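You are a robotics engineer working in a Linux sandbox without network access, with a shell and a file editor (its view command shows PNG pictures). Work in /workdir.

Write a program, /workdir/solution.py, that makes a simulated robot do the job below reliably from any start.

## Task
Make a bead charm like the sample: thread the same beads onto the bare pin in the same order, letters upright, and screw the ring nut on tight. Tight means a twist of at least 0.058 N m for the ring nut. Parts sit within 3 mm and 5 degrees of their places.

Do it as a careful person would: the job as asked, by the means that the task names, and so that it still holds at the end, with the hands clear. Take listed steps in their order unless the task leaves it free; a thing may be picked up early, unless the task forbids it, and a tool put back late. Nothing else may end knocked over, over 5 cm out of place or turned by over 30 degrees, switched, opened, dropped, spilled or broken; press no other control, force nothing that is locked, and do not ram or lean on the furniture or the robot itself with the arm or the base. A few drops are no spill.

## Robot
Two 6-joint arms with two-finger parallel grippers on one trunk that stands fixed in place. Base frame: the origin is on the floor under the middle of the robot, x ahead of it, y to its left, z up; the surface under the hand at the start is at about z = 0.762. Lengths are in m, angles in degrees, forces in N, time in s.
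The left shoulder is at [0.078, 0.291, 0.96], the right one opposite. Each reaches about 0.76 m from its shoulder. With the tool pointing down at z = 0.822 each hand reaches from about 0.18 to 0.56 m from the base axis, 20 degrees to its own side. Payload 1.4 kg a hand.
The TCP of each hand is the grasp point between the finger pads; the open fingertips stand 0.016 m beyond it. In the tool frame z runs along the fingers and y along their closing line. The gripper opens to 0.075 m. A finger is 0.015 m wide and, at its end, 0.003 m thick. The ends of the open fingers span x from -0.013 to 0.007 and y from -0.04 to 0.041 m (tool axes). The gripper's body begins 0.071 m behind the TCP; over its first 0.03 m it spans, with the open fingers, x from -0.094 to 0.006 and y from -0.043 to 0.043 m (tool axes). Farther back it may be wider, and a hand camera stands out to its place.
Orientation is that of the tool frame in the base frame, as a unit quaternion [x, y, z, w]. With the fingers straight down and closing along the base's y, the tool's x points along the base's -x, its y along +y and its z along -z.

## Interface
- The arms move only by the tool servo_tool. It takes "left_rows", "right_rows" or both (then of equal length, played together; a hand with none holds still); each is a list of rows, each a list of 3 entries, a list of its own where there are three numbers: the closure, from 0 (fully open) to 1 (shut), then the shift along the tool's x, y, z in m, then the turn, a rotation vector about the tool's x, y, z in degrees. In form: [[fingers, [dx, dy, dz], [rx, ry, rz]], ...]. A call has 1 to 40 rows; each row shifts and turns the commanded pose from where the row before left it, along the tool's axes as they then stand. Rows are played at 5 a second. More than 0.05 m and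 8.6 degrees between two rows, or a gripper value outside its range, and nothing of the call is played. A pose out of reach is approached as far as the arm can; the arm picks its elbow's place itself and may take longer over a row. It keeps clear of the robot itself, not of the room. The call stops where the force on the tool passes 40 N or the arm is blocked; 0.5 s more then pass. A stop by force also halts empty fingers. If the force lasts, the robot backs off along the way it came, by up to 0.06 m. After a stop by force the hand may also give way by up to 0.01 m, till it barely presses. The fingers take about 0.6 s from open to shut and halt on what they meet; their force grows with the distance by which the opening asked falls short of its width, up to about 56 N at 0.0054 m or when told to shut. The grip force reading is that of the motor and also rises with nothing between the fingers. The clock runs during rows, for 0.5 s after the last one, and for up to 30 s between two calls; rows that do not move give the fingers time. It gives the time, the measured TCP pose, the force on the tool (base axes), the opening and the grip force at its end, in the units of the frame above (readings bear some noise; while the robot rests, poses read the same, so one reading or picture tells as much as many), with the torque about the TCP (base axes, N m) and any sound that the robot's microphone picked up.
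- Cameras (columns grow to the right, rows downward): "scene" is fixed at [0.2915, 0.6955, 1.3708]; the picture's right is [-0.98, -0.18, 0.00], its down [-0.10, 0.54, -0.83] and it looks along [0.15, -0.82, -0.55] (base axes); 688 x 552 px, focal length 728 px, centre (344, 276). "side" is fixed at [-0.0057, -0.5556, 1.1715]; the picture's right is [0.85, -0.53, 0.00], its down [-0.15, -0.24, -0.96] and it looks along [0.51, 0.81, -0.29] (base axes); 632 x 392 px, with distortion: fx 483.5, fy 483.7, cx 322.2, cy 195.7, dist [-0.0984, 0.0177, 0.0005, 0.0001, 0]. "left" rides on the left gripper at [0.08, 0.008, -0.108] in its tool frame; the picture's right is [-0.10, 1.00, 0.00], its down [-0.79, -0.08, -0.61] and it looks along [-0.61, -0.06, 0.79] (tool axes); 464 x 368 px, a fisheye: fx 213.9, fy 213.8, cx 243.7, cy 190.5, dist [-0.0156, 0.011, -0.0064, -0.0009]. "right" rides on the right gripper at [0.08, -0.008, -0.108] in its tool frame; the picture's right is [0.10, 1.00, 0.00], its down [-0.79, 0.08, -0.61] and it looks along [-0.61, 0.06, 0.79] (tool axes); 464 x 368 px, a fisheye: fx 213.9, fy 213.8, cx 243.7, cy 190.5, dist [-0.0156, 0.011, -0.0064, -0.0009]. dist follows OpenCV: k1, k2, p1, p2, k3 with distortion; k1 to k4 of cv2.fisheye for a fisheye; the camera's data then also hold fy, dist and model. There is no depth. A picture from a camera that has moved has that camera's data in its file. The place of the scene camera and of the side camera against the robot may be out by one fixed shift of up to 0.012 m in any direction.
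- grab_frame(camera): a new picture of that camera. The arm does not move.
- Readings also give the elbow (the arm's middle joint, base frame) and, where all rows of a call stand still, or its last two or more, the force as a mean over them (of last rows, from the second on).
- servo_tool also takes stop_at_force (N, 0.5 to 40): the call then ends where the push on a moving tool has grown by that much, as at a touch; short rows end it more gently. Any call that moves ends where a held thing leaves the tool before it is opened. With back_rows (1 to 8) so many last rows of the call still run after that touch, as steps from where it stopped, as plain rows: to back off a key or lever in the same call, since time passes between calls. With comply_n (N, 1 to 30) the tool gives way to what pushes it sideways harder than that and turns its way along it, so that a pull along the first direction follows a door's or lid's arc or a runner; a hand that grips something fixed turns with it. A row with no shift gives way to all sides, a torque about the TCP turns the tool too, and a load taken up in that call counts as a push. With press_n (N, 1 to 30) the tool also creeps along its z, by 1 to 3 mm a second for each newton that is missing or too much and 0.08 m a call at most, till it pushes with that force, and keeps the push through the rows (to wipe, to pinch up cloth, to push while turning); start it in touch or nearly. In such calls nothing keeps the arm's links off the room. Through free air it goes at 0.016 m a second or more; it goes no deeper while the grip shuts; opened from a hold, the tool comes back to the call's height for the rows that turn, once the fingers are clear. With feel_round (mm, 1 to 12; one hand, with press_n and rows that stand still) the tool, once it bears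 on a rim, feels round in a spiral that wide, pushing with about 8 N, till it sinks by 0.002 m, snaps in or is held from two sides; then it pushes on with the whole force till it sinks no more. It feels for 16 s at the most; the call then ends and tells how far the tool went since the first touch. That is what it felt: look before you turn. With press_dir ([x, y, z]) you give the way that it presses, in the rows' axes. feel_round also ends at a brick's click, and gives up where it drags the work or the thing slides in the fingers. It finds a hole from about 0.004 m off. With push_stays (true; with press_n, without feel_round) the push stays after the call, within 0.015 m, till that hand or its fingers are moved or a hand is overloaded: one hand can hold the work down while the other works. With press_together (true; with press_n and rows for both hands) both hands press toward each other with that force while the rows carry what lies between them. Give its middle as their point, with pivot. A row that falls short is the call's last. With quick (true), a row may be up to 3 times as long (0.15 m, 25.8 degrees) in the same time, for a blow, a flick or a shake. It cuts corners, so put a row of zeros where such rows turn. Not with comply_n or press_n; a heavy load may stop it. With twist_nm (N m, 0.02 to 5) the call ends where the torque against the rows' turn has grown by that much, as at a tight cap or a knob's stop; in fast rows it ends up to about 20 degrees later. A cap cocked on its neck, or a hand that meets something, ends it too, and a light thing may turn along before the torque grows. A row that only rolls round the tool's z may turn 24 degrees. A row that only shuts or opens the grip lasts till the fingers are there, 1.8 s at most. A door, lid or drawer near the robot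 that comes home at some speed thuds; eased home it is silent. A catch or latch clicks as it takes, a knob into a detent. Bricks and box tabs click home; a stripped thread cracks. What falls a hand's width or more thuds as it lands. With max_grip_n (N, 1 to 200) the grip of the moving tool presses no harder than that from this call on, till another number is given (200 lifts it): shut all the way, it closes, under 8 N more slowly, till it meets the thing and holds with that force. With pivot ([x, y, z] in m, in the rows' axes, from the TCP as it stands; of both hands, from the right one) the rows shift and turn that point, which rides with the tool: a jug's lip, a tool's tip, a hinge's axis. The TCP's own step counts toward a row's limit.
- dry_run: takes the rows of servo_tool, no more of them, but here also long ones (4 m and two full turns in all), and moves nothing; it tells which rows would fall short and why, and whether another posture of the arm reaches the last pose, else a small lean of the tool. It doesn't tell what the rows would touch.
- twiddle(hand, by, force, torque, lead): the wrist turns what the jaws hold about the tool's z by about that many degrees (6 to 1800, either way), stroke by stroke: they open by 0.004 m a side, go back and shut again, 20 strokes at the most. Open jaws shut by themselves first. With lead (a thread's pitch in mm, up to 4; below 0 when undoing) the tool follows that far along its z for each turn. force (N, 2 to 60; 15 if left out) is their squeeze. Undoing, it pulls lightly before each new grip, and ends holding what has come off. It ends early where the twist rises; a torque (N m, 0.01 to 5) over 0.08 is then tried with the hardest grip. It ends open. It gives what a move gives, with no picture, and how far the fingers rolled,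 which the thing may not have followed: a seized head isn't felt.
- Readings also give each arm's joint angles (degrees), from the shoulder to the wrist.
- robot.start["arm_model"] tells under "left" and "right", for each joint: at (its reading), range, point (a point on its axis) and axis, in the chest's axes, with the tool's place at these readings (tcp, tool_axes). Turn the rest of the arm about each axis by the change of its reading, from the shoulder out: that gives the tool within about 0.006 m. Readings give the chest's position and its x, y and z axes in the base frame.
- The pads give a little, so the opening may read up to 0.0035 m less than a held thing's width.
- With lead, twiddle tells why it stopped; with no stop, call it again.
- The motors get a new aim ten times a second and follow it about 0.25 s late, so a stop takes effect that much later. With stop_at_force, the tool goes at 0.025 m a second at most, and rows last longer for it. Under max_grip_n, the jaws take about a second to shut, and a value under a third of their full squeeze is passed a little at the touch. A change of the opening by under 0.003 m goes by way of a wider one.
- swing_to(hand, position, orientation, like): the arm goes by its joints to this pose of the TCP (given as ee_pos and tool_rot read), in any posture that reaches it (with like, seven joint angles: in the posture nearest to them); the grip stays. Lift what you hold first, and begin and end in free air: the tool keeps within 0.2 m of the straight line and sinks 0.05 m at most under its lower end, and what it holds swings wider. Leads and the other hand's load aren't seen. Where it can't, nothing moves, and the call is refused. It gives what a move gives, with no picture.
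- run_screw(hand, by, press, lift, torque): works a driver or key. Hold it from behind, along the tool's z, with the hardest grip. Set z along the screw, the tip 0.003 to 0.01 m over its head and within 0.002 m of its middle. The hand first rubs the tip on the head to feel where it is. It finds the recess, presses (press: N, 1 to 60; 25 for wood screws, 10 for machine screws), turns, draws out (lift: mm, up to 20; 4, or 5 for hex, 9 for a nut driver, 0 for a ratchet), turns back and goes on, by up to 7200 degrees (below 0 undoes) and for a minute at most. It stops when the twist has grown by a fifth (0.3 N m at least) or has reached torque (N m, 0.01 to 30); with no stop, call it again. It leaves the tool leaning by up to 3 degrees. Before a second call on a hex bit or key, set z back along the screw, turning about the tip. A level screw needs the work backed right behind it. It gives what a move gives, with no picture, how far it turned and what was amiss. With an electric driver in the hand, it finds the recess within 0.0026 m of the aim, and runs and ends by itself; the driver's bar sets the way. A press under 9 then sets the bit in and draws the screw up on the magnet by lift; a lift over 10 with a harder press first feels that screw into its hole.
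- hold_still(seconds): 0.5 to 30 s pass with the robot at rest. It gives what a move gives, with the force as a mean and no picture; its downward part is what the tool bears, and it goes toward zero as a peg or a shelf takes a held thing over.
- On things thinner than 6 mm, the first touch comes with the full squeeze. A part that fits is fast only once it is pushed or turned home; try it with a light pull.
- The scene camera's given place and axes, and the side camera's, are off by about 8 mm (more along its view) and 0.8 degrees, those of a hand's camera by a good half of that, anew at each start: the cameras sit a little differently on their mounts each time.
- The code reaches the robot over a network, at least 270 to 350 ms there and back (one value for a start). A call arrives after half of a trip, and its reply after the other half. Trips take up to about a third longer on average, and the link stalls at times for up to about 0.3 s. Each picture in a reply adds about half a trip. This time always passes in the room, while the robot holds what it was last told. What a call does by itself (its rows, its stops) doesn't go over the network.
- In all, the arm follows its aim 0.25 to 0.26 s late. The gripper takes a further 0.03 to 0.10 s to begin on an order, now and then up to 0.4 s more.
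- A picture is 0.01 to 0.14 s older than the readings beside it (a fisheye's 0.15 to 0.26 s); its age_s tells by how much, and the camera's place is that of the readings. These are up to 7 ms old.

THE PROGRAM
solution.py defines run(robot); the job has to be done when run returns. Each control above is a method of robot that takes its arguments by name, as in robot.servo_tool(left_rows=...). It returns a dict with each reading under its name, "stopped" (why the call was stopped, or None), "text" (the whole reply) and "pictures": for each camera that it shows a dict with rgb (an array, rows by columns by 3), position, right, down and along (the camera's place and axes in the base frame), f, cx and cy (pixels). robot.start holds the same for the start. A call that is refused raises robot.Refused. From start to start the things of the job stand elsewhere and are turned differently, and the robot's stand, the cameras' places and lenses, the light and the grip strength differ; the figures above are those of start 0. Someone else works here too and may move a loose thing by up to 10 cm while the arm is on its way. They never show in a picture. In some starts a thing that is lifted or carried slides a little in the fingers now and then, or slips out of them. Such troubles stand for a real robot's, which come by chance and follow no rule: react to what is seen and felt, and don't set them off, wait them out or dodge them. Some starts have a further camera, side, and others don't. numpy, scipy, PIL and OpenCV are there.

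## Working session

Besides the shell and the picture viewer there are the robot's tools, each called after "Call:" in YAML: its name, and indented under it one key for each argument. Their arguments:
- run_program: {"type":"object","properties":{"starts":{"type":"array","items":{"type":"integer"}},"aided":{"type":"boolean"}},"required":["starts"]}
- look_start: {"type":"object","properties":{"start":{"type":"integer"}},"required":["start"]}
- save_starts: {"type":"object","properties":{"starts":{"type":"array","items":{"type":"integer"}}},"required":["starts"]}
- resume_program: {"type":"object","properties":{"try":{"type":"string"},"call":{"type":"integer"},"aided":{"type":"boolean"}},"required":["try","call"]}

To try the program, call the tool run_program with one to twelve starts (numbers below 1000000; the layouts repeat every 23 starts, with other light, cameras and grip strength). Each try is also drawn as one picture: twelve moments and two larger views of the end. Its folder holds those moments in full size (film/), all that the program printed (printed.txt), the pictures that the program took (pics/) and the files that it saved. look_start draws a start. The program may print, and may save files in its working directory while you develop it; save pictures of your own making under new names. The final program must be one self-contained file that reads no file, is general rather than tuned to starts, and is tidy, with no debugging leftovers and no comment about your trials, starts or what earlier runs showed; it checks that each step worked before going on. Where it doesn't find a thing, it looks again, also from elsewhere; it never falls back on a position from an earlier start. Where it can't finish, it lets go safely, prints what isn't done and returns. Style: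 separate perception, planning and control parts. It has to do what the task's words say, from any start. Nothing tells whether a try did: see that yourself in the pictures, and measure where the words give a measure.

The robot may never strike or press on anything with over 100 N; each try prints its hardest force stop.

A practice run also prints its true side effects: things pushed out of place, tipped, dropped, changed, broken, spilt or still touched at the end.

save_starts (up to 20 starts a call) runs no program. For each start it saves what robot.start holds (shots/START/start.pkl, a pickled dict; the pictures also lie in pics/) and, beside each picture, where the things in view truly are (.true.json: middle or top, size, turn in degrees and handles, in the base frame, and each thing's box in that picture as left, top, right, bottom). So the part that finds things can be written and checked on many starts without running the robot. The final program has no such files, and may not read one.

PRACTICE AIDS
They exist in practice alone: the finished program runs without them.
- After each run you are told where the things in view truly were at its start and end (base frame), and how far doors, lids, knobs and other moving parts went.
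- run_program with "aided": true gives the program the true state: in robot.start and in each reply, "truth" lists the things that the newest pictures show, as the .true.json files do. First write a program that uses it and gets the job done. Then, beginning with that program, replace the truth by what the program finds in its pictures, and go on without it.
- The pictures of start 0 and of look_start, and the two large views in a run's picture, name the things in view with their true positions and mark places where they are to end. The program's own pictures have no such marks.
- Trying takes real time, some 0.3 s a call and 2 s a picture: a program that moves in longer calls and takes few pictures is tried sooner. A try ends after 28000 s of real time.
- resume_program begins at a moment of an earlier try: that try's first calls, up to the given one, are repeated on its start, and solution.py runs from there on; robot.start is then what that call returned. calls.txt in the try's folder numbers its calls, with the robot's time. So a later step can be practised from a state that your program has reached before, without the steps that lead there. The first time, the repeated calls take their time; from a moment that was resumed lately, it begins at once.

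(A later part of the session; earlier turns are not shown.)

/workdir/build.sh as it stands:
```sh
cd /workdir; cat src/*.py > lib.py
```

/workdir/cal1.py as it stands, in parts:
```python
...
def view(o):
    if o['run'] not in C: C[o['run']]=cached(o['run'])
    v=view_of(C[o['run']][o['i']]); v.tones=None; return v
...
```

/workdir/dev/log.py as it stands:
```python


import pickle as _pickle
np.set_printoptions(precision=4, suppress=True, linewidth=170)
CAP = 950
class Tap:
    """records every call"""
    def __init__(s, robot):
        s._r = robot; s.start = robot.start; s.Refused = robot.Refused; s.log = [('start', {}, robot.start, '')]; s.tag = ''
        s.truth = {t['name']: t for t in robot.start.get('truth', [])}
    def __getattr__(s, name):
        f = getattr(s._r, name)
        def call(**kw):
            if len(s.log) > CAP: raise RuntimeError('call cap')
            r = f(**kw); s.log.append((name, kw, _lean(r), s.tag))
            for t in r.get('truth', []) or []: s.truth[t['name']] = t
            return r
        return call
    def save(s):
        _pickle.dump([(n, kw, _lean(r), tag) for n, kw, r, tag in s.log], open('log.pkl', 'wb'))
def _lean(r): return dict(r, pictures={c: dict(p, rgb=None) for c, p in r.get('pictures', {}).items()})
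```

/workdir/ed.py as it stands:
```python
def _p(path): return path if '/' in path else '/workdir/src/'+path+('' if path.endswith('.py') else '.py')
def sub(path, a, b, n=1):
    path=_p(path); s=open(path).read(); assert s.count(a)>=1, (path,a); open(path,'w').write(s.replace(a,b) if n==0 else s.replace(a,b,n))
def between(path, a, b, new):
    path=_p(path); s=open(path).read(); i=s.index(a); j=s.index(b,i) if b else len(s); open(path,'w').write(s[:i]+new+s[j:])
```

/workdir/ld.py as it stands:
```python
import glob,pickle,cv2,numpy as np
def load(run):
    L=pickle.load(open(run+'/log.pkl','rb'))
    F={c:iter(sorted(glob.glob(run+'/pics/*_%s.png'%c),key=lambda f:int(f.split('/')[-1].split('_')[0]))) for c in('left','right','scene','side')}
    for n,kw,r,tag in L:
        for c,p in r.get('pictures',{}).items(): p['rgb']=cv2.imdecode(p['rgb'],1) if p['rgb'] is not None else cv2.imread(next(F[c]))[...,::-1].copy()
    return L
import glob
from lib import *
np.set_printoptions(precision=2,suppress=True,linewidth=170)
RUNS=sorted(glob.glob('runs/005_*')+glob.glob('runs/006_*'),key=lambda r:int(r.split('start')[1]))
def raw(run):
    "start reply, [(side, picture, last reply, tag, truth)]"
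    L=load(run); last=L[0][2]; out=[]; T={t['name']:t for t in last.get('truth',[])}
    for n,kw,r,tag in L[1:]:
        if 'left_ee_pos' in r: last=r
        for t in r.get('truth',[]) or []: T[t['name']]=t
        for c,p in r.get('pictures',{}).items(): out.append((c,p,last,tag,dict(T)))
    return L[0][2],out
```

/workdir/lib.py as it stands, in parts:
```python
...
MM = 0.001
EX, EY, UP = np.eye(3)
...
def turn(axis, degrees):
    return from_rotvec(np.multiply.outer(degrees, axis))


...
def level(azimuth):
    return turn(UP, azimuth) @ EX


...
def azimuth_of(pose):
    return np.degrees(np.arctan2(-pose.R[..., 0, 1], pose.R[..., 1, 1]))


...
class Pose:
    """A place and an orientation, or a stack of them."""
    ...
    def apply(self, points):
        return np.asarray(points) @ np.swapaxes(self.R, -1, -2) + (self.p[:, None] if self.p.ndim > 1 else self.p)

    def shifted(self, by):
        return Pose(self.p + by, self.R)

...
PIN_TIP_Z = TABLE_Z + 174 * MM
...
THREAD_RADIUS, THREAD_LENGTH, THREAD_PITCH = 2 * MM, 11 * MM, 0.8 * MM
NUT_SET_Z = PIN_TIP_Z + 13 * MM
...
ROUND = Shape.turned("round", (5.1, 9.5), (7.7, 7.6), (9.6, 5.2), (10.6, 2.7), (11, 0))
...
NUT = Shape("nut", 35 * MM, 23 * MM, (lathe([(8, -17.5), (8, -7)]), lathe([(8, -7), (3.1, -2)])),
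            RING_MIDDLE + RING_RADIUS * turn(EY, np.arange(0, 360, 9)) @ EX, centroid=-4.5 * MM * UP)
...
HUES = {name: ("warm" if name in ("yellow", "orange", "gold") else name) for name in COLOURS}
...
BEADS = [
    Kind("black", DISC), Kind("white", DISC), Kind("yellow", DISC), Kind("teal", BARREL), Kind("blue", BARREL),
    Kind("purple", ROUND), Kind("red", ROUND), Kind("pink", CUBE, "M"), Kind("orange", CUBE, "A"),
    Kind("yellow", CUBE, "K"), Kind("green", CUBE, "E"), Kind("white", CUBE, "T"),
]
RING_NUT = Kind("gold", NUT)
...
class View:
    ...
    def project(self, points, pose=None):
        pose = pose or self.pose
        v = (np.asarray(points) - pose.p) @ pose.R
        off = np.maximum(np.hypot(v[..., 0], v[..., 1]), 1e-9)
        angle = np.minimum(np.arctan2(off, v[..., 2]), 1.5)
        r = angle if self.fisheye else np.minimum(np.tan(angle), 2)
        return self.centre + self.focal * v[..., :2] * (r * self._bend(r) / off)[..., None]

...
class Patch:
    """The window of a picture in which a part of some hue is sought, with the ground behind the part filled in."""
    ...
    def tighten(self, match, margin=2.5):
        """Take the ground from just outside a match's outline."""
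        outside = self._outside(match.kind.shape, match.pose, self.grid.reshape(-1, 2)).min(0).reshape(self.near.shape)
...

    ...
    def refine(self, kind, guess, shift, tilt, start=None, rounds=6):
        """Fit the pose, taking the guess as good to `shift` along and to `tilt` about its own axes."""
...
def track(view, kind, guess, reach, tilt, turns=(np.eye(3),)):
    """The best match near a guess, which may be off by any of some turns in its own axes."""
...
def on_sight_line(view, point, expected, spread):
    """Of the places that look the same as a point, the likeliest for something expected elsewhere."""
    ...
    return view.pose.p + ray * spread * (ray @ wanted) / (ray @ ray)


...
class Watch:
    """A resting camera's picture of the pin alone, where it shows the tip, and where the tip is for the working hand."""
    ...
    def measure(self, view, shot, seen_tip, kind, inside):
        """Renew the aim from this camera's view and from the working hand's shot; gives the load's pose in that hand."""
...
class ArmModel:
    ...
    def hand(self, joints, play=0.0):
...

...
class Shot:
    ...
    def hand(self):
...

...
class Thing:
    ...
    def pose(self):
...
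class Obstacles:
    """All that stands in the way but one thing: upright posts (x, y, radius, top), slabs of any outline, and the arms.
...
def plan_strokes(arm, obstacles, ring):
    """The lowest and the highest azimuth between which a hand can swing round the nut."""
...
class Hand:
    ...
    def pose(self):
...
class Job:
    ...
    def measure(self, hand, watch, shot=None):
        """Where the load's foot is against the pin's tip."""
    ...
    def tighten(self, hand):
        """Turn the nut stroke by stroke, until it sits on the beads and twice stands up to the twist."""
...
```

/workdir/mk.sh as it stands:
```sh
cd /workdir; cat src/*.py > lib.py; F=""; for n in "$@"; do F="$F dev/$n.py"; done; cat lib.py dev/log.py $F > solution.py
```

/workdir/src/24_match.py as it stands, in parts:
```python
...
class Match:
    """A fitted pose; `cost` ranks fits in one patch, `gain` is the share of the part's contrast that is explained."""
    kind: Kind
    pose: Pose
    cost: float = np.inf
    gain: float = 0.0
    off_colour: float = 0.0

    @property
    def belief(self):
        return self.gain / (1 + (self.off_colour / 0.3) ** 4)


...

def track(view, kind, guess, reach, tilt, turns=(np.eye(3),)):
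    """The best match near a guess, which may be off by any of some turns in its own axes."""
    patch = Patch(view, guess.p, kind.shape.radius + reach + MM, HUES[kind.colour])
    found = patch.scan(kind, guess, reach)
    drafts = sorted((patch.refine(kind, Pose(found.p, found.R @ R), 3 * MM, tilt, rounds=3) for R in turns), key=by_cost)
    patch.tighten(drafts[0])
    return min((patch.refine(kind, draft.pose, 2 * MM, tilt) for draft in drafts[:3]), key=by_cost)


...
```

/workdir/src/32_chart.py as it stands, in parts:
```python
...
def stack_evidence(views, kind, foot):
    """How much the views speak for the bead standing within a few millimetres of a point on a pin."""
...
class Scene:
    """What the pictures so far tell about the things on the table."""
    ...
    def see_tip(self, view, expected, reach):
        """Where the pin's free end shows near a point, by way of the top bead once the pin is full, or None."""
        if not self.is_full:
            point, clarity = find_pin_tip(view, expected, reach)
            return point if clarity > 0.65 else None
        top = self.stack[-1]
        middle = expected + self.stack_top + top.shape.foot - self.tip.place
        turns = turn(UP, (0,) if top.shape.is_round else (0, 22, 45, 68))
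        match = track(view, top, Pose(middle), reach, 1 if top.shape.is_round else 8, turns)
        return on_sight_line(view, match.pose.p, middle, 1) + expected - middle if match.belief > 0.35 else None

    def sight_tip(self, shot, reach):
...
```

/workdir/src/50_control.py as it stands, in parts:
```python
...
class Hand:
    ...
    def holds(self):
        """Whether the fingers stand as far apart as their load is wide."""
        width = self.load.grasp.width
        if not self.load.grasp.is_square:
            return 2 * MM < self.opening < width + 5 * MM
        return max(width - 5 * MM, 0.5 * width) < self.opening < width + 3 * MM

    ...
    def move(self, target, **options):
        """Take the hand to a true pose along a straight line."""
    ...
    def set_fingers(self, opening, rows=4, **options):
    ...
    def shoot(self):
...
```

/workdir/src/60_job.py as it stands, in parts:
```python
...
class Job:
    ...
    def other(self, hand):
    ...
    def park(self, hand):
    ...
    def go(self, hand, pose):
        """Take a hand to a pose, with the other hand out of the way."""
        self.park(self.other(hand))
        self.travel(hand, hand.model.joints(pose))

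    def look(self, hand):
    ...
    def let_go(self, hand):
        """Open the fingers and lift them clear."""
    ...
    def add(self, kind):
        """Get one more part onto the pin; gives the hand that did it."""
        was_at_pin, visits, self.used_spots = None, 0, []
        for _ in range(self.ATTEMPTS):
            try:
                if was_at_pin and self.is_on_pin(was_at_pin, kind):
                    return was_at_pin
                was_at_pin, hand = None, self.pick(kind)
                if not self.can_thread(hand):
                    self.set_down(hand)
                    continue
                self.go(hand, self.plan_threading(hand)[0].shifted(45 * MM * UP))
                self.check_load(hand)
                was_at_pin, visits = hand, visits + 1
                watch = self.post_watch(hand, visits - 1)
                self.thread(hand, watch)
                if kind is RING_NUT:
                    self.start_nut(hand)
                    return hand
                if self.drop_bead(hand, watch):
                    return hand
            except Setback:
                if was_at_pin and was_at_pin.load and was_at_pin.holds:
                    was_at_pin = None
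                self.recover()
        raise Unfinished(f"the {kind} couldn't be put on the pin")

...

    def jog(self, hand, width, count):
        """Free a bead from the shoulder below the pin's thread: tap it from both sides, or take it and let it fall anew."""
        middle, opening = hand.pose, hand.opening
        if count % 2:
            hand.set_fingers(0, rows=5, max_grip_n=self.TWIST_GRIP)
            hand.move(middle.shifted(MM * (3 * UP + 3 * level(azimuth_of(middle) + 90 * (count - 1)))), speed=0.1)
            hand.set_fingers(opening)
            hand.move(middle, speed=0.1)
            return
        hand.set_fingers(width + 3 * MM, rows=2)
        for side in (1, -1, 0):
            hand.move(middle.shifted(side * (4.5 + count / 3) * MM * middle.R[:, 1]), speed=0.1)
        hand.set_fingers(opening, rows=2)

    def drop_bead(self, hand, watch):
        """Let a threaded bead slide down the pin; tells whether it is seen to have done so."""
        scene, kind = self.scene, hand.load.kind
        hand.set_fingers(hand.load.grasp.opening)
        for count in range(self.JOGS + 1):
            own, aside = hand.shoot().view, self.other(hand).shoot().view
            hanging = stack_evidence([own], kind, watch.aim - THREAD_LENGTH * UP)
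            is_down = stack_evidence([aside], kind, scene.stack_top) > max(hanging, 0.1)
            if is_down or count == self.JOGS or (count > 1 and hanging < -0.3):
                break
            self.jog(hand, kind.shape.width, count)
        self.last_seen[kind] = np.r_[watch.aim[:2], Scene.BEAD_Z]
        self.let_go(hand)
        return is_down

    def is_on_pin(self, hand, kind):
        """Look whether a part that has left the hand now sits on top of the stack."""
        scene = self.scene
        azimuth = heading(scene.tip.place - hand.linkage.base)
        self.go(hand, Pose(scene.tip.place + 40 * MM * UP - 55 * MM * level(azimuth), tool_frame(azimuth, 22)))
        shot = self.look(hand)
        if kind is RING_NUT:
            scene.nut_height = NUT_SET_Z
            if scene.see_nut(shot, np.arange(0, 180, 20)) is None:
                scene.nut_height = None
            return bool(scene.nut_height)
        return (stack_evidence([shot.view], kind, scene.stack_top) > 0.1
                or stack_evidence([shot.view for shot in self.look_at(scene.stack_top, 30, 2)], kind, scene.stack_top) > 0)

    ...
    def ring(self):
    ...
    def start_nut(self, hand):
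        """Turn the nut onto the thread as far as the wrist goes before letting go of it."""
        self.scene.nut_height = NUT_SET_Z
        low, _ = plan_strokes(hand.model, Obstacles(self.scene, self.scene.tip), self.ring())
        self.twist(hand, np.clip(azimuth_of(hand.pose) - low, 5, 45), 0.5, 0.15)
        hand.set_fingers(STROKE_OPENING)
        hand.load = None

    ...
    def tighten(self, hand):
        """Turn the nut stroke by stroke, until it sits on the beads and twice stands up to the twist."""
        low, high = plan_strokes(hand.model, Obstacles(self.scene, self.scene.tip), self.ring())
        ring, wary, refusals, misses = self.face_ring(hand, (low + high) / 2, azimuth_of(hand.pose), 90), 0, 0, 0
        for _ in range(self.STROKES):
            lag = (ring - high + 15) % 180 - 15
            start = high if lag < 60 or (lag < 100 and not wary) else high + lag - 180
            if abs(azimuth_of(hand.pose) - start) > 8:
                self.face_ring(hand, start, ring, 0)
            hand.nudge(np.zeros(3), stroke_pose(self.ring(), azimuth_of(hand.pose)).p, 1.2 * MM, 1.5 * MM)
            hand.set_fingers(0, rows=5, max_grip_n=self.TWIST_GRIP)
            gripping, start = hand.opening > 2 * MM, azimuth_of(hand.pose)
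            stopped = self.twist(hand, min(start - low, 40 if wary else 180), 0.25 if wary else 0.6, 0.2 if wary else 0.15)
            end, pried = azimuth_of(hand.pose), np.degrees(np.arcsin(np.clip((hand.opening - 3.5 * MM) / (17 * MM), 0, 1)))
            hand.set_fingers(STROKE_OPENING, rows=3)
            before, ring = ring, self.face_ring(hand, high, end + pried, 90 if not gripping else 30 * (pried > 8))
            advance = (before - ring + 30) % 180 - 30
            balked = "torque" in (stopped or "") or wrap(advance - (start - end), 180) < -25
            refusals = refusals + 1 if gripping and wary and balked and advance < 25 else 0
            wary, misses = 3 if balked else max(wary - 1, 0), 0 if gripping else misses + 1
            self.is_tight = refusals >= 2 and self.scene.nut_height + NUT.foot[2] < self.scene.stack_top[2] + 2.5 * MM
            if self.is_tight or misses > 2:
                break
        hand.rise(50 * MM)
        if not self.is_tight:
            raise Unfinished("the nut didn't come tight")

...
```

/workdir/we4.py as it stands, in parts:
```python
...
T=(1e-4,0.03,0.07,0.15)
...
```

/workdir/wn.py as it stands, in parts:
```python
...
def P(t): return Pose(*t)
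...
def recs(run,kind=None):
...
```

View /workdir/v/a.png

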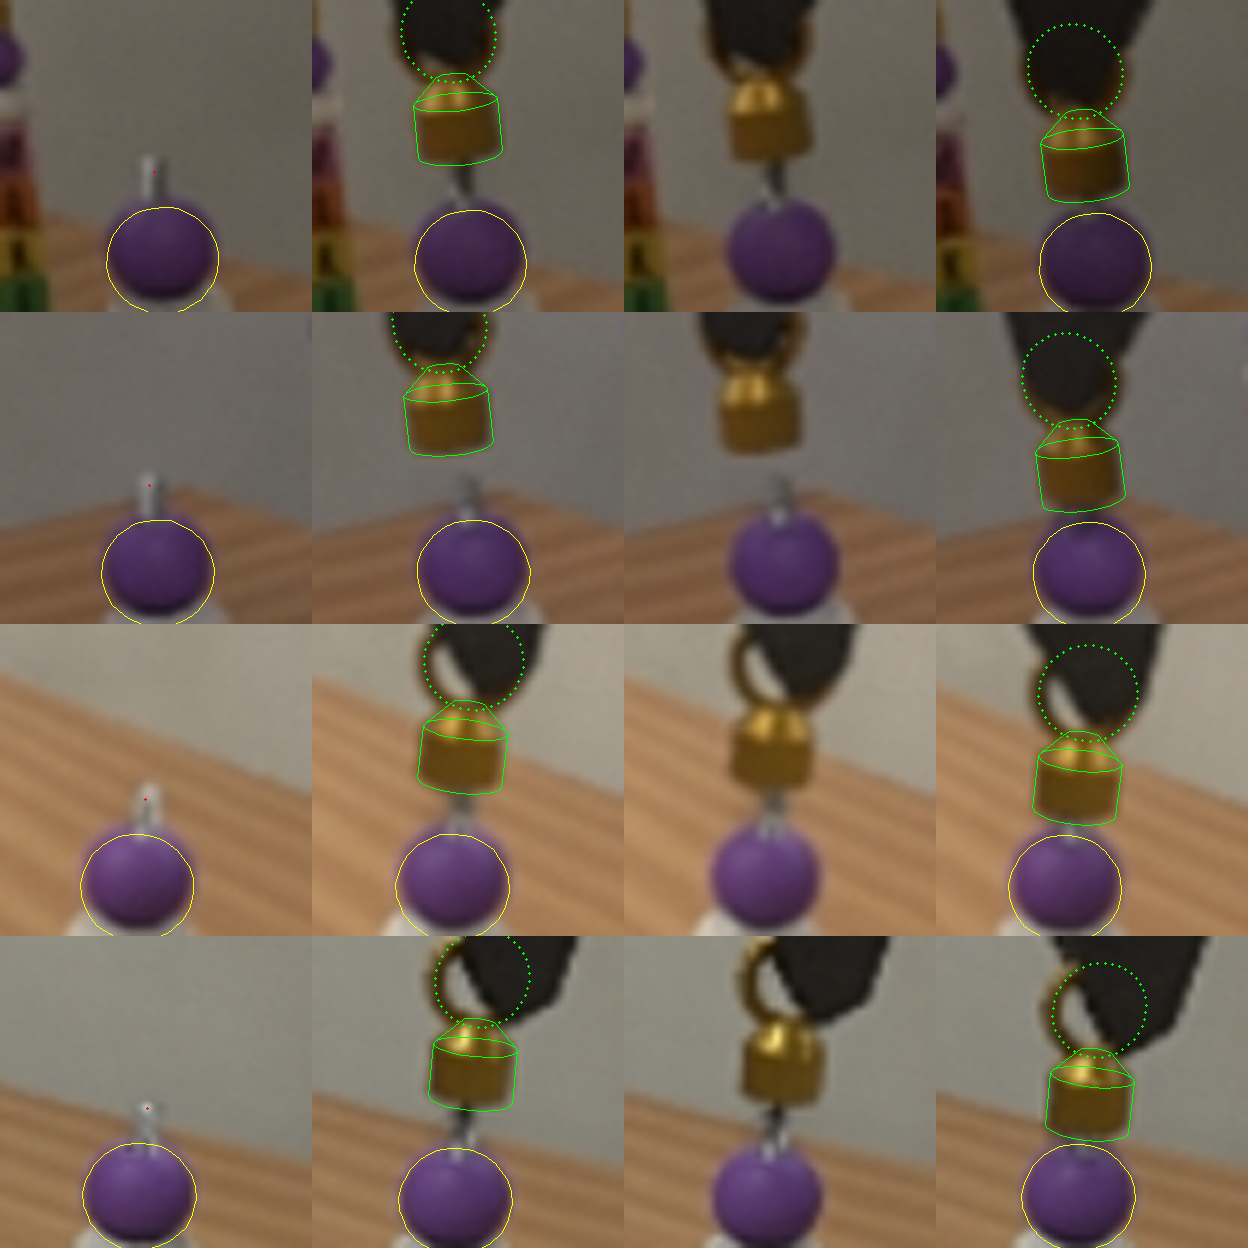

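```bash
cd /workdir && cat > wn2.py <<'EOF'
from wn import *
def fit_top(view,middle,reach,cut):
    m=track(view,BEADS[5],Pose(middle),reach,1)
    if cut is not None:
        c=view.project(m.pose.p-cut*MM*UP); up=view.project(m.pose.p+MM*UP)-view.project(m.pose.p)
        mask=(np.dstack(np.indices(view.clear.shape)[::-1])-c)@up>0
        patch=Patch(view,m.pose.p,ROUND.radius+4*MM,'purple',usable=mask)
        for _ in range(2):
            patch.tighten(m); m=patch.refine(BEADS[5],m.pose,2*MM,1)
    return on_sight_line(view,m.pose.p,middle,1)
CUTS=(None,7,4,0)
def ev(s):
    run='runs/026_start%s'%s; R=list(recs(run,[len(BEADS)])); out=[]; off=(0.936-0.9175)*UP; tips={}
    for d,b,v,shot in R[:4]:
        if d['pin']['tilt']>0: continue
        true=np.array(d['truth']['centre'])-np.r_[d['pin']['centre'][:2],PIN_TIP_Z]; Z=turn(UP,-azimuth_of(shot.hand)); row=[]
        for cut in CUTS:
            if (d['back'],cut) not in tips: tips[d['back'],cut]=fit_top(b,d['tip']-off,4*MM,cut)+off
            seen=fit_top(shot.view,d['aim']-off,5*MM,cut)+off
            w=Watch(b,tips[d['back'],cut],d['aim'],True,True); ins=w.measure(v,shot,seen,RING_NUT,P(d['inside']))
            row.append(Z@(shot.hand.apply(ins.p)-w.aim-true)*1e3)
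        out.append(row)
    return np.array(out)
if __name__=='__main__':
    from multiprocessing import Pool
    S=(0,1,2,4,5,7,8,9,11,13,15,19)
    with Pool(2) as p: E=p.map(ev,S)
    for s,e in zip(S,E): print(s,len(e),' | '.join(str(x.round(1)) for x in e.mean(0)))
    E=np.vstack(E); print(E.mean(0),E.std(0))
EOF
python3 -c "
from lib import *
print(BEADS[5], BEADS[5].shape.name)" ; time python3 wn2.py
```

```text
purple round bead round
0 4 [ 0.  -0.3  0.9] | [ 0.1 -0.2  0.7] | [ 0.1 -0.2  0.7] | [ 0.1 -0.2  0.8]
1 4 [1.2 0.5 0.9] | [1.2 0.5 0.4] | [1.2 0.5 0.5] | [1.3 0.5 0.5]
2 4 [0.3 0.2 1. ] | [0.5 0.3 0.4] | [0.4 0.3 0.4] | [0.4 0.3 0.5]
4 4 [0.7 0.9 1.3] | [0.7 0.9 0.5] | [0.7 0.9 0.4] | [0.7 1.  0.4]
5 4 [ 0.9 -0.1  0.6] | [ 1.  -0.1  0.2] | [ 1.  -0.1  0.3] | [ 1.  -0.1  0.4]
7 1 [ 1.6 -1.2  0.6] | [ 1.6 -1.1  0.2] | [ 1.5 -1.1  0.4] | [ 1.5 -1.1  0.5]
8 3 [-0.  -0.4  0.6] | [-0.  -0.4  0. ] | [ 0.  -0.4  0.2] | [ 0.  -0.4  0.3]
9 4 [1.  0.  1.1] | [0.9 0.  0.8] | [0.9 0.  0.8] | [0.8 0.  0.8]
11 4 [0.4 0.5 1. ] | [0.6 0.5 0.5] | [0.6 0.5 0.6] | [0.6 0.5 0.8]
13 4 [-0.3  0.2  1. ] | [-0.3  0.3  0.7] | [-0.3  0.3  0.7] | [-0.3  0.3  0.8]
15 3 [ 0.2 -0.3  1. ] | [ 0.2 -0.3  0.6] | [ 0.3 -0.3  0.7] | [ 0.3 -0.3  0.8]
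19 3 [0.2 0.3 1. ] | [0.2 0.3 0.6] | [0.2 0.3 0.6] | [0.2 0.3 0.5]
[[0.47 0.12 0.94]
 [0.5  0.16 0.51]
 [0.5  0.15 0.53]
 [0.51 0.16 0.61]] [[0.62 0.49 0.34]
 [0.61 0.48 0.33]
 [0.61 0.48 0.32]
 [0.61 0.49 0.33]]
real	1m7.886s
user	1m52.944s
sys	0m3.833s
```

```bash
cd /workdir && python3 - <<'EOF'
import pickle,numpy as np,re,glob,collections
C=collections.Counter()
for f in sorted(glob.glob('runs/026_*/log.pkl')):
    L=pickle.load(open(f,'rb')); T={}
    for n,kw,r,tag in L:
        for t in r.get('truth',[]) or []: T[t['name']]=t
        m=re.search(r'out of reach.*\(row \d+: (.*?); short by ([\d.]+) m and ([\d.]+)',r['text'])
        if m and 'tighten' not in tag: C[m.group(1),tag,float(m.group(2))>.01 or float(m.group(3))>3]+=1
    print(f[9:17],[T[c+' letter bead']['tilt'] for c in('green','yellow','orange','pink')])
for k,v in C.most_common(): print(v,k)
EOF
sed -n '/^== yellow/,/^== orange/p' runs/026_start19/notes.txt | cut -c1-170 | head -24; grep -h "held.*turn [1-9][0-9]" runs/026_*/notes.txt | cut -c1-170;  grep -h "held.*cost.*,.*,.*op" runs/026_*/notes.txt | awk '{for(i=1;i<=NF;i++) if($i=="cost"){n=split($(i+1),c,","); m=1e9; for(j=3;j<=n;j++) if(c[j]<m)m=c[j]; printf("%.2f ", m/c[1])}}' | tr ' ' '\n' | sort -n | head -20 | tr '\n' ' '
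```

```text
start0/l [0, 0, 0, 0]
start1/l [0, 0, 0, 0]
start11/ [0, 0, 0, 0]
start13/ [0, 0, 0, 0]
start15/ [87, 87, 87, 87]
start19/ [1, 1, 1, 1]
start2/l [0, 0, 0, 0]
start4/l [0, 0, 0, 0]
start5/l [0, 0, 0, 0]
start7/l [90, 90, 90, 90]
start8/l [2, 2, 2, 2]
start9/l [0, 0, 0, 0]
1 ('the arm would meet the other arm', 'check_charm/look_at', True)
== yellow letter bead t 256.80 cpu 90
 plan R az 102 lean 40 eff 40 cost 0.3 at 317.8,183.0,775.7 err -4.2,-3.0,4.7 y12 t0 / y-78 t0 B 0.70
 plan R az 101 lean 40 eff 40 cost 0.5 at 317.1,184.1,771.2 err -4.9,-1.9,0.2 y11 t0 / y-78 t0 B 0.86
  follow True err -4.9,-2.2,0.3 y12 t0 B 0.89
  follow True err -4.8,-2.5,0.5 y13 t0 B 0.82
  held -1.7,0.8,-1.9 turn 180 t178 / y-78 t2 B 0.93 cost 237.0,232.0,276.0,179.0,277.0,323.0,301.0 op 17.50
 > set_down
 plan R az -60 lean -25 eff 65 cost 4.7 at 300.8,-79.4,775.2 err -12.2,-3.4,4.2 y30 t90 / y121 t90 B 1.00
 plan R az 118 lean -20 eff 70 cost 11.1 at 302.4,-81.6,771.0 err -10.6,-5.6,0.0 y-152 t90 / y121 t90 B 0.78
 plan R az 121 lean -20 eff 70 cost 5.2 at 302.2,-81.1,771.0 err -10.8,-5.1,0.0 y-149 t90 / y121 t90 B 0.84
  follow True err -11.0,-4.5,0.0 y-150 t90 B 0.82
  follow True err -10.9,-4.3,-0.0 y-149 t90 B 0.82
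  TOUCH 6.00
  held -0.0,-0.0,-0.1 turn 0 t90 / y15 t90 B 0.94 cost 72.0,72.0,151.0,99.0,155.0,154.0,157.0 op 17.50
  watch d 248 aside -81 off -1.8,-1.5,0.0 clar 1.11
   gap hove 0.3,1.9,15.0 err -0.2,0.9,2.0 slide 3.2 swiv 0 t1 y-149 t1 pin t0  n 193
  aim 0.0
  held 1.1,-0.7,0.5 turn 0 t2 / y-149 t1 B 0.99 cost 21.0 op 17.50
   gap line 0.5,-0.2,2.4 err -0.1,0.2,1.4 slide 0.8 swiv 0 t2 y-149 t1 pin t0  n 198
   gap thre 0.1,-1.2,-7.3 err -0.3,-0.8,0.7 slide 0.0 swiv 0 t3 y-149 t2 pin t0  n 201
   gap thre 0.3,-0.8,-12.0 err -0.1,-0.4,1.0 slide 0.4 swiv 0 t3 y-149 t2 pin t0  n 204
  stack -0.96 true z 851.00 y-148 t0
  stack 0.53 true z 851.00 y-148 t0
== orange letter bead t 374.30 cpu 111
  held -1.7,0.8,-1.9 turn 180 t178 / y-78 t2 B 0.93 cost 237.0,232.0,276.0,179.0,277.0,323.0,301.0 op 17.50
0.76 0.94 1.00 1.01 1.01 1.06 1.08 1.11 1.12 1.19 1.19 1.22 1.26 1.27 1.28 1.30 1.32 1.33 1.33 1.34 
```

```bash
cd /workdir && grep -n "def \|cached_property" src/20_view.py | head -40 && cat > /tmp/p3.py <<'EOF'
from ed import *
between('50_control.py', '        width = self.load.grasp.width\n', '    @property\n    def bears_down', '''        shape, grasp = self.load.kind.shape, self.load.grasp
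        least = shape.width - 4.5 * MM if grasp.is_square and shape is not NUT else 2 * MM
        return least < self.opening < grasp.width + (3 if grasp.is_square else 5) * MM

''')
sub('24_match.py', '''def track(view, kind, guess, reach, tilt, turns=(np.eye(3),)):
    """The best match near a guess, which may be off by any of some turns in its own axes."""
    patch = Patch(view, guess.p, kind.shape.radius + reach + MM, HUES[kind.colour])
''', '''def track(view, kind, guess, reach, tilt, turns=(np.eye(3),), usable=True):
    """The best match near a guess, which may be off by any of some turns in its own axes."""
    patch = Patch(view, guess.p, kind.shape.radius + reach + MM, HUES[kind.colour], usable=usable)
''')
sub('32_chart.py', '''        match = track(view, top, Pose(middle), reach, 1 if top.shape.is_round else 8, turns)
        return on_sight_line(view, match.pose.p, middle, 1) + expected - middle if match.belief > 0.35 else None
''', '''        tilt = 1 if top.shape.is_round else 8
        match = track(view, top, Pose(middle), reach, tilt, turns)
        if match.belief < 0.35:
            return None
        match = track(view, top, match.pose, 3 * MM, tilt, usable=view.above(match.pose.apply(0.6 * top.shape.foot)))
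        return on_sight_line(view, match.pose.p, middle, 1) + expected - middle
''')
sub('60_job.py', '''                if kind is RING_NUT:
                    self.start_nut(hand)
''', '''                if kind is RING_NUT:
                    self.start_nut(hand)
''')
sub('60_job.py', '''        self.scene.nut_height = NUT_SET_Z
        low, _ =''', '''        self.scene.nut_height = NUT_SET_Z
        with suppress(Setback):
            self.park(self.other(hand))
        low, _ =''')
sub('60_job.py', '''        low, high = plan_strokes(hand.model, Obstacles(self.scene, self.scene.tip), self.ring())
        ring,''', '''        self.park(self.other(hand))
        low, high = plan_strokes(hand.model, Obstacles(self.scene, self.scene.tip), self.ring())
        ring,''')
between('60_job.py', '    def jog(self, hand, width, count):', '    def is_on_pin', '''    def jog(self, hand, width, count):
        """Free a bead from the shoulder below the pin's thread: tap it from both sides, or take it and let it fall anew.

        Gives False if the fingers find no bead there.
        """
        middle, opening, is_there = hand.pose, hand.opening, True
        if count % 2:
            hand.set_fingers(0, rows=5, max_grip_n=self.TWIST_GRIP)
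            is_there = hand.opening > width / 2
            if is_there:
                hand.move(middle.shifted(MM * (3 * UP + 3 * level(azimuth_of(middle) + 90 * (count - 1)))), speed=0.1)
            hand.set_fingers(opening)
            hand.move(middle, speed=0.1)
        else:
            hand.set_fingers(width + 3 * MM, rows=2)
            for side in (1, -1, 0):
                hand.move(middle.shifted(side * (4.5 + count / 3) * MM * middle.R[:, 1]), speed=0.1)
            hand.set_fingers(opening, rows=2)
        return is_there

    def drop_bead(self, hand, watch):
        """Let a threaded bead slide down the pin; tells whether it is seen to have done so."""
        scene, kind, may_hang = self.scene, hand.load.kind, True
        hand.set_fingers(hand.load.grasp.opening)
        for count in range(self.JOGS + 1):
            own, aside = hand.shoot().view, self.other(hand).shoot().view
            hanging = stack_evidence([own], kind, watch.aim - THREAD_LENGTH * UP) if may_hang else -1
            is_down = stack_evidence([aside], kind, scene.stack_top) > max(hanging, 0.1)
            if is_down or count == self.JOGS or (count > 1 and hanging < -0.3):
                break
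            may_hang = self.jog(hand, kind.shape.width, count)
        self.last_seen[kind] = np.r_[watch.aim[:2], Scene.BEAD_Z]
        self.let_go(hand)
        return is_down

''')
EOF
python3 /tmp/p3.py; sed -n '/    def is_clear/,/^$/p' src/20_view.py; grep -n "def framed" -A12 src/20_view.py
```

```text
5:def step(x):
9:def grown(mask, pixels):
14:def sample(image, pixels):
21:def tones_of(rgb):
29:    def __init__(self, picture, opening):
45:    def _bend(self, r):
49:    def project(self, points, pose=None):
57:    def rays(self, pixels):
66:    def at_height(self, ray, z):
70:    def scale(self, point):
74:    def shows(self, pixels, margin=2.0):
79:    def is_clear(self, pixels):
82:    def hide_hand(self, mount):
93:    def likeness(self, hue, window=np.s_[:]):
123:    def is_bead_sized(self, distance):
127:def find_blobs(view):
149:def find_dark_edges(view, pixels, normals, reach):
167:def finger_edges(opening):
180:def fit_mount(views, given):
182:    def mount(error):
195:        def misfit(trial):
    def is_clear(self, pixels):
        return sample(self.clear.astype(np.float32), pixels) > 0.99
```

```bash
cd /workdir && sed -n 26,92p src/20_view.py
```

```text
class View:
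    """One picture of a hand's camera, with its lens, its colours and the best estimate of its pose."""

    def __init__(self, picture, opening):
        self.rgb = np.asarray(picture["rgb"], np.float32)
        self.focal = np.array([picture["f"], picture.get("fy", picture["f"])])
        self.centre = np.array([picture["cx"], picture["cy"]]) - 0.5
        self.fisheye = picture.get("model") == "fisheye"
        self.dist = np.asarray(picture.get("dist", np.zeros(4)))
        axes = np.array([picture["right"], picture["down"], picture["along"]]).T
        self.pose = self.as_read = Pose(np.array(picture["position"]), from_rotvec(to_rotvec(axes)))
        self.opening = opening
        self.clear = self.framed = self.shows(np.dstack(np.indices(self.rgb.shape[:2])[::-1]))
        tones = tones_of(cv2.GaussianBlur(self.rgb, (0, 0), 0.5))
        red, blue, bright = tones.transpose(2, 0, 1)
        wood = (red > 0.14) & (red < 0.45) & (blue < -0.15) & (blue > -0.55) & (bright > 4.0)
        self.wood_tone = np.median(tones[wood], axis=0) if wood.sum() > 1500 else np.float32([0.24, -0.30, 4.9])
        self.tones = tones - self.wood_tone

    def _bend(self, r):
        k, r2 = self.dist, r * r
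        return 1 + r2 * (k[0] + r2 * (k[1] + self.fisheye * r2 * (k[2] + r2 * k[3])))

    def project(self, points, pose=None):
        pose = pose or self.pose
        v = (np.asarray(points) - pose.p) @ pose.R
        off = np.maximum(np.hypot(v[..., 0], v[..., 1]), 1e-9)
        angle = np.minimum(np.arctan2(off, v[..., 2]), 1.5)
        r = angle if self.fisheye else np.minimum(np.tan(angle), 2)
        return self.centre + self.focal * v[..., :2] * (r * self._bend(r) / off)[..., None]

    def rays(self, pixels):
        """Directions in the camera's own axes."""
        m = (np.asarray(pixels, float) - self.centre) / self.focal
        bent = r = np.maximum(np.linalg.norm(m, axis=-1, keepdims=True), 1e-9)
        for _ in range(5):
            r = bent / self._bend(r)
        angle = r if self.fisheye else np.arctan(r)
        return np.concatenate([m / bent * np.sin(angle), np.cos(angle)], -1)

    def at_height(self, ray, z):
        direction = self.pose.R @ ray
        return self.pose.p + direction * (z - self.pose.p[2]) / min(direction[2], -1e-3)

    def scale(self, point):
        """Pixels per metre at a point."""
        return self.focal[0] / norm(point - self.pose.p)

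    def shows(self, pixels, margin=2.0):
        height, width = self.rgb.shape[:2]
        inside = np.all((pixels >= margin) & (pixels <= (width - 1 - margin, height - 1 - margin)), axis=-1)
        return inside & (np.linalg.norm((pixels - self.centre) / self.focal, axis=-1) < 1.06 - margin / self.focal[0])

    def is_clear(self, pixels):
        return sample(self.clear.astype(np.float32), pixels) > 0.99

    def hide_hand(self, mount):
        """Leave out the pixels that the camera's own hand covers."""
        covered = np.zeros(self.rgb.shape[:2], np.uint8)
        pieces = [finger[:, k:k + 2].reshape(-1, 3) for finger in finger_sections(self.opening, FINGER_Z)
                  for k in range(len(FINGER_Z) - 1)]
        pieces.append(MM * np.array(list(product((-94, 8), np.linspace(-54, 54, 7), (-66, -100, -200)))))
        for piece in pieces:
            outline = cv2.convexHull(np.round(16 * self.project(piece, mount)).astype(np.int32))
            cv2.fillConvexPoly(covered, outline, 1, shift=4)
        self.clear = self.framed & ~grown(covered, 2)
```

```bash
cd /workdir && cat > /tmp/p4.py <<'EOF'
from ed import *
sub('20_view.py', '''    def hide_hand(self, mount):
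''', '''    def above(self, point):
        """Which pixels lie higher than a point."""
        pixel, higher = self.project([point, point + MM * UP])
        return (np.dstack(np.indices(self.rgb.shape[:2])[::-1]) - pixel) @ (higher - pixel) > 0

    def hide_hand(self, mount):
''')
EOF
python3 /tmp/p4.py; sh build.sh; for s in 1 13; do echo "## $s";  sed -n '/^ range/,$p' runs/026_start$s/notes.txt | awk '/twist/{printf("\n%s>%s op%s/%s %s", $3,$5,$7,$8,$11 $12)} /ring az/{printf(" [az%s g%s r%s/%s z%s/%s]",$3,$5,$7,$9,$11,$12)} /range/{print}' | sed 's/\.00//g' | awk 'NR<6||NR%3==0||/torq/' | cut -c1-140; done
```

```text
## 1
 range -110.0,46.0

45>-75 op3.40/3.30  range -110.0,46.0
 [az-32 g105+-90 r106/105 z949.11/949] [az46 g106+-0 r106/105 z949.15/949]
112>-110 op19.90/3.60  [az46 g71+-0 r71/71 z949.17/949] [az46 g71+-0 r71/71 z949.22/949]
40>-37 op3.60/3.90  [az46 g144+-0 r144/143 z949.10/949] [az-36 g144+-0 r144/143 z949.15/949]
112>-110 op3.50/3.50  [az46 g70+-0 r70/70 z948.92/948] [az46 g70+-0 r70/70 z948.84/948]
112>-110 op3.30/3.90  [az46 g71+-0 r71/70 z947.72/947] [az46 g71+-0 r71/70 z947.57/947]
113>-110 op3.40/3.40  [az46 g70+-0 r70/70 z946.54/946] [az46 g70+-0 r70/70 z946.42/946]
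114>-109 op3.60/3.60  [az46 g71+-0 r71/71 z945.25/944] [az46 g71+-0 r71/71 z945.11/944]
38>-109 op3.40/5.80  [az46 g79+-0 r79/83 z944.86/944] [az46 g79+-0 r79/83 z944.90/944]
## 13
 range -107.0,19.0

45>-85 op3.40/3.40  range -107.0,19.0
 [az-44 g95+-90 r96/99 z949.41/949] [az19 g96+-0 r96/99 z949.38/949]
107>-106 op20.60/20.20  [az19 g153+-30 r171/174 z949.37/949] [az-9 g171+-0 r171/174 z949.35/949]
98>-107 op3.60/3.60  [az19 g73+-0 r73/76 z949.20/948] [az19 g73+-0 r73/76 z949.17/948]
109>-105 op19.80/3.50 ):the [az19 g75+-0 r75/77 z948.44/948] [az19 g75+-0 r75/77 z948.33/948]
109>-107 op19.50/3.30 ):the [az19 g73+-0 r73/76 z947.64/947] [az19 g73+-0 r73/76 z947.47/947]
109>-106 op19.30/19.10  [az19 g140+-30 r140/144 z946.70/946] [az-40 g140+-0 r140/144 z946.90/946]
67>-107 op3.50/3.50  [az19 g73+-0 r73/77 z946.32/946] [az19 g73+-0 r73/77 z946.28/946]
107>-107 op19.70/19.60  [az19 g145+-30 r144/148 z945.63/945] [az-36 g144+-0 r144/148 z945.53/945]
110>-106 op19.90/19.30  [az19 g142+-30 r143/147 z945.05/944] [az-37 g143+-0 r143/147 z944.88/944]
6>-106 op3.70/4  [az19 g75+-0 r75/81 z944.71/944] [az19 g75+-0 r75/81 z944.68/944]
40>-40 op20.60/17.70  [az19 g16+-30 r80/85 z944.79/944] [az-100 g80+-0 r80/85 z944.62/944]
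40>-40 op20.70/17.90  [az19 g18+-30 r78/85 z944.71/944]
```

```bash
cd /workdir && sed -i 's/^CAP = 950/CAP = 1000/' dev/log.py && sh mk.sh trace && python3 -c "import solution" && sed -i 's/^def fit_top.*/def fit_top(view,middle,reach,cut):\n    sc=Scene(); sc.stack=[BEADS[i] for i in (0,3,10,9,8,7,1,5)]; sc.tip=sc.gauge.add_landmark(middle+0.0185*UP,np.ones(3)); return sc.see_tip(view,sc.tip.place,reach)-0.0185*UP/; s/^CUTS=.*/CUTS=(0,)/' wn2.py && python3 wn2.py | tail -3
```

```text
15 3 [ 0.3 -0.3  3.1]
19 3 [0.2 0.3 2.3]
[[0.5  0.16 2.46]] [[0.61 0.48 1.34]]
```

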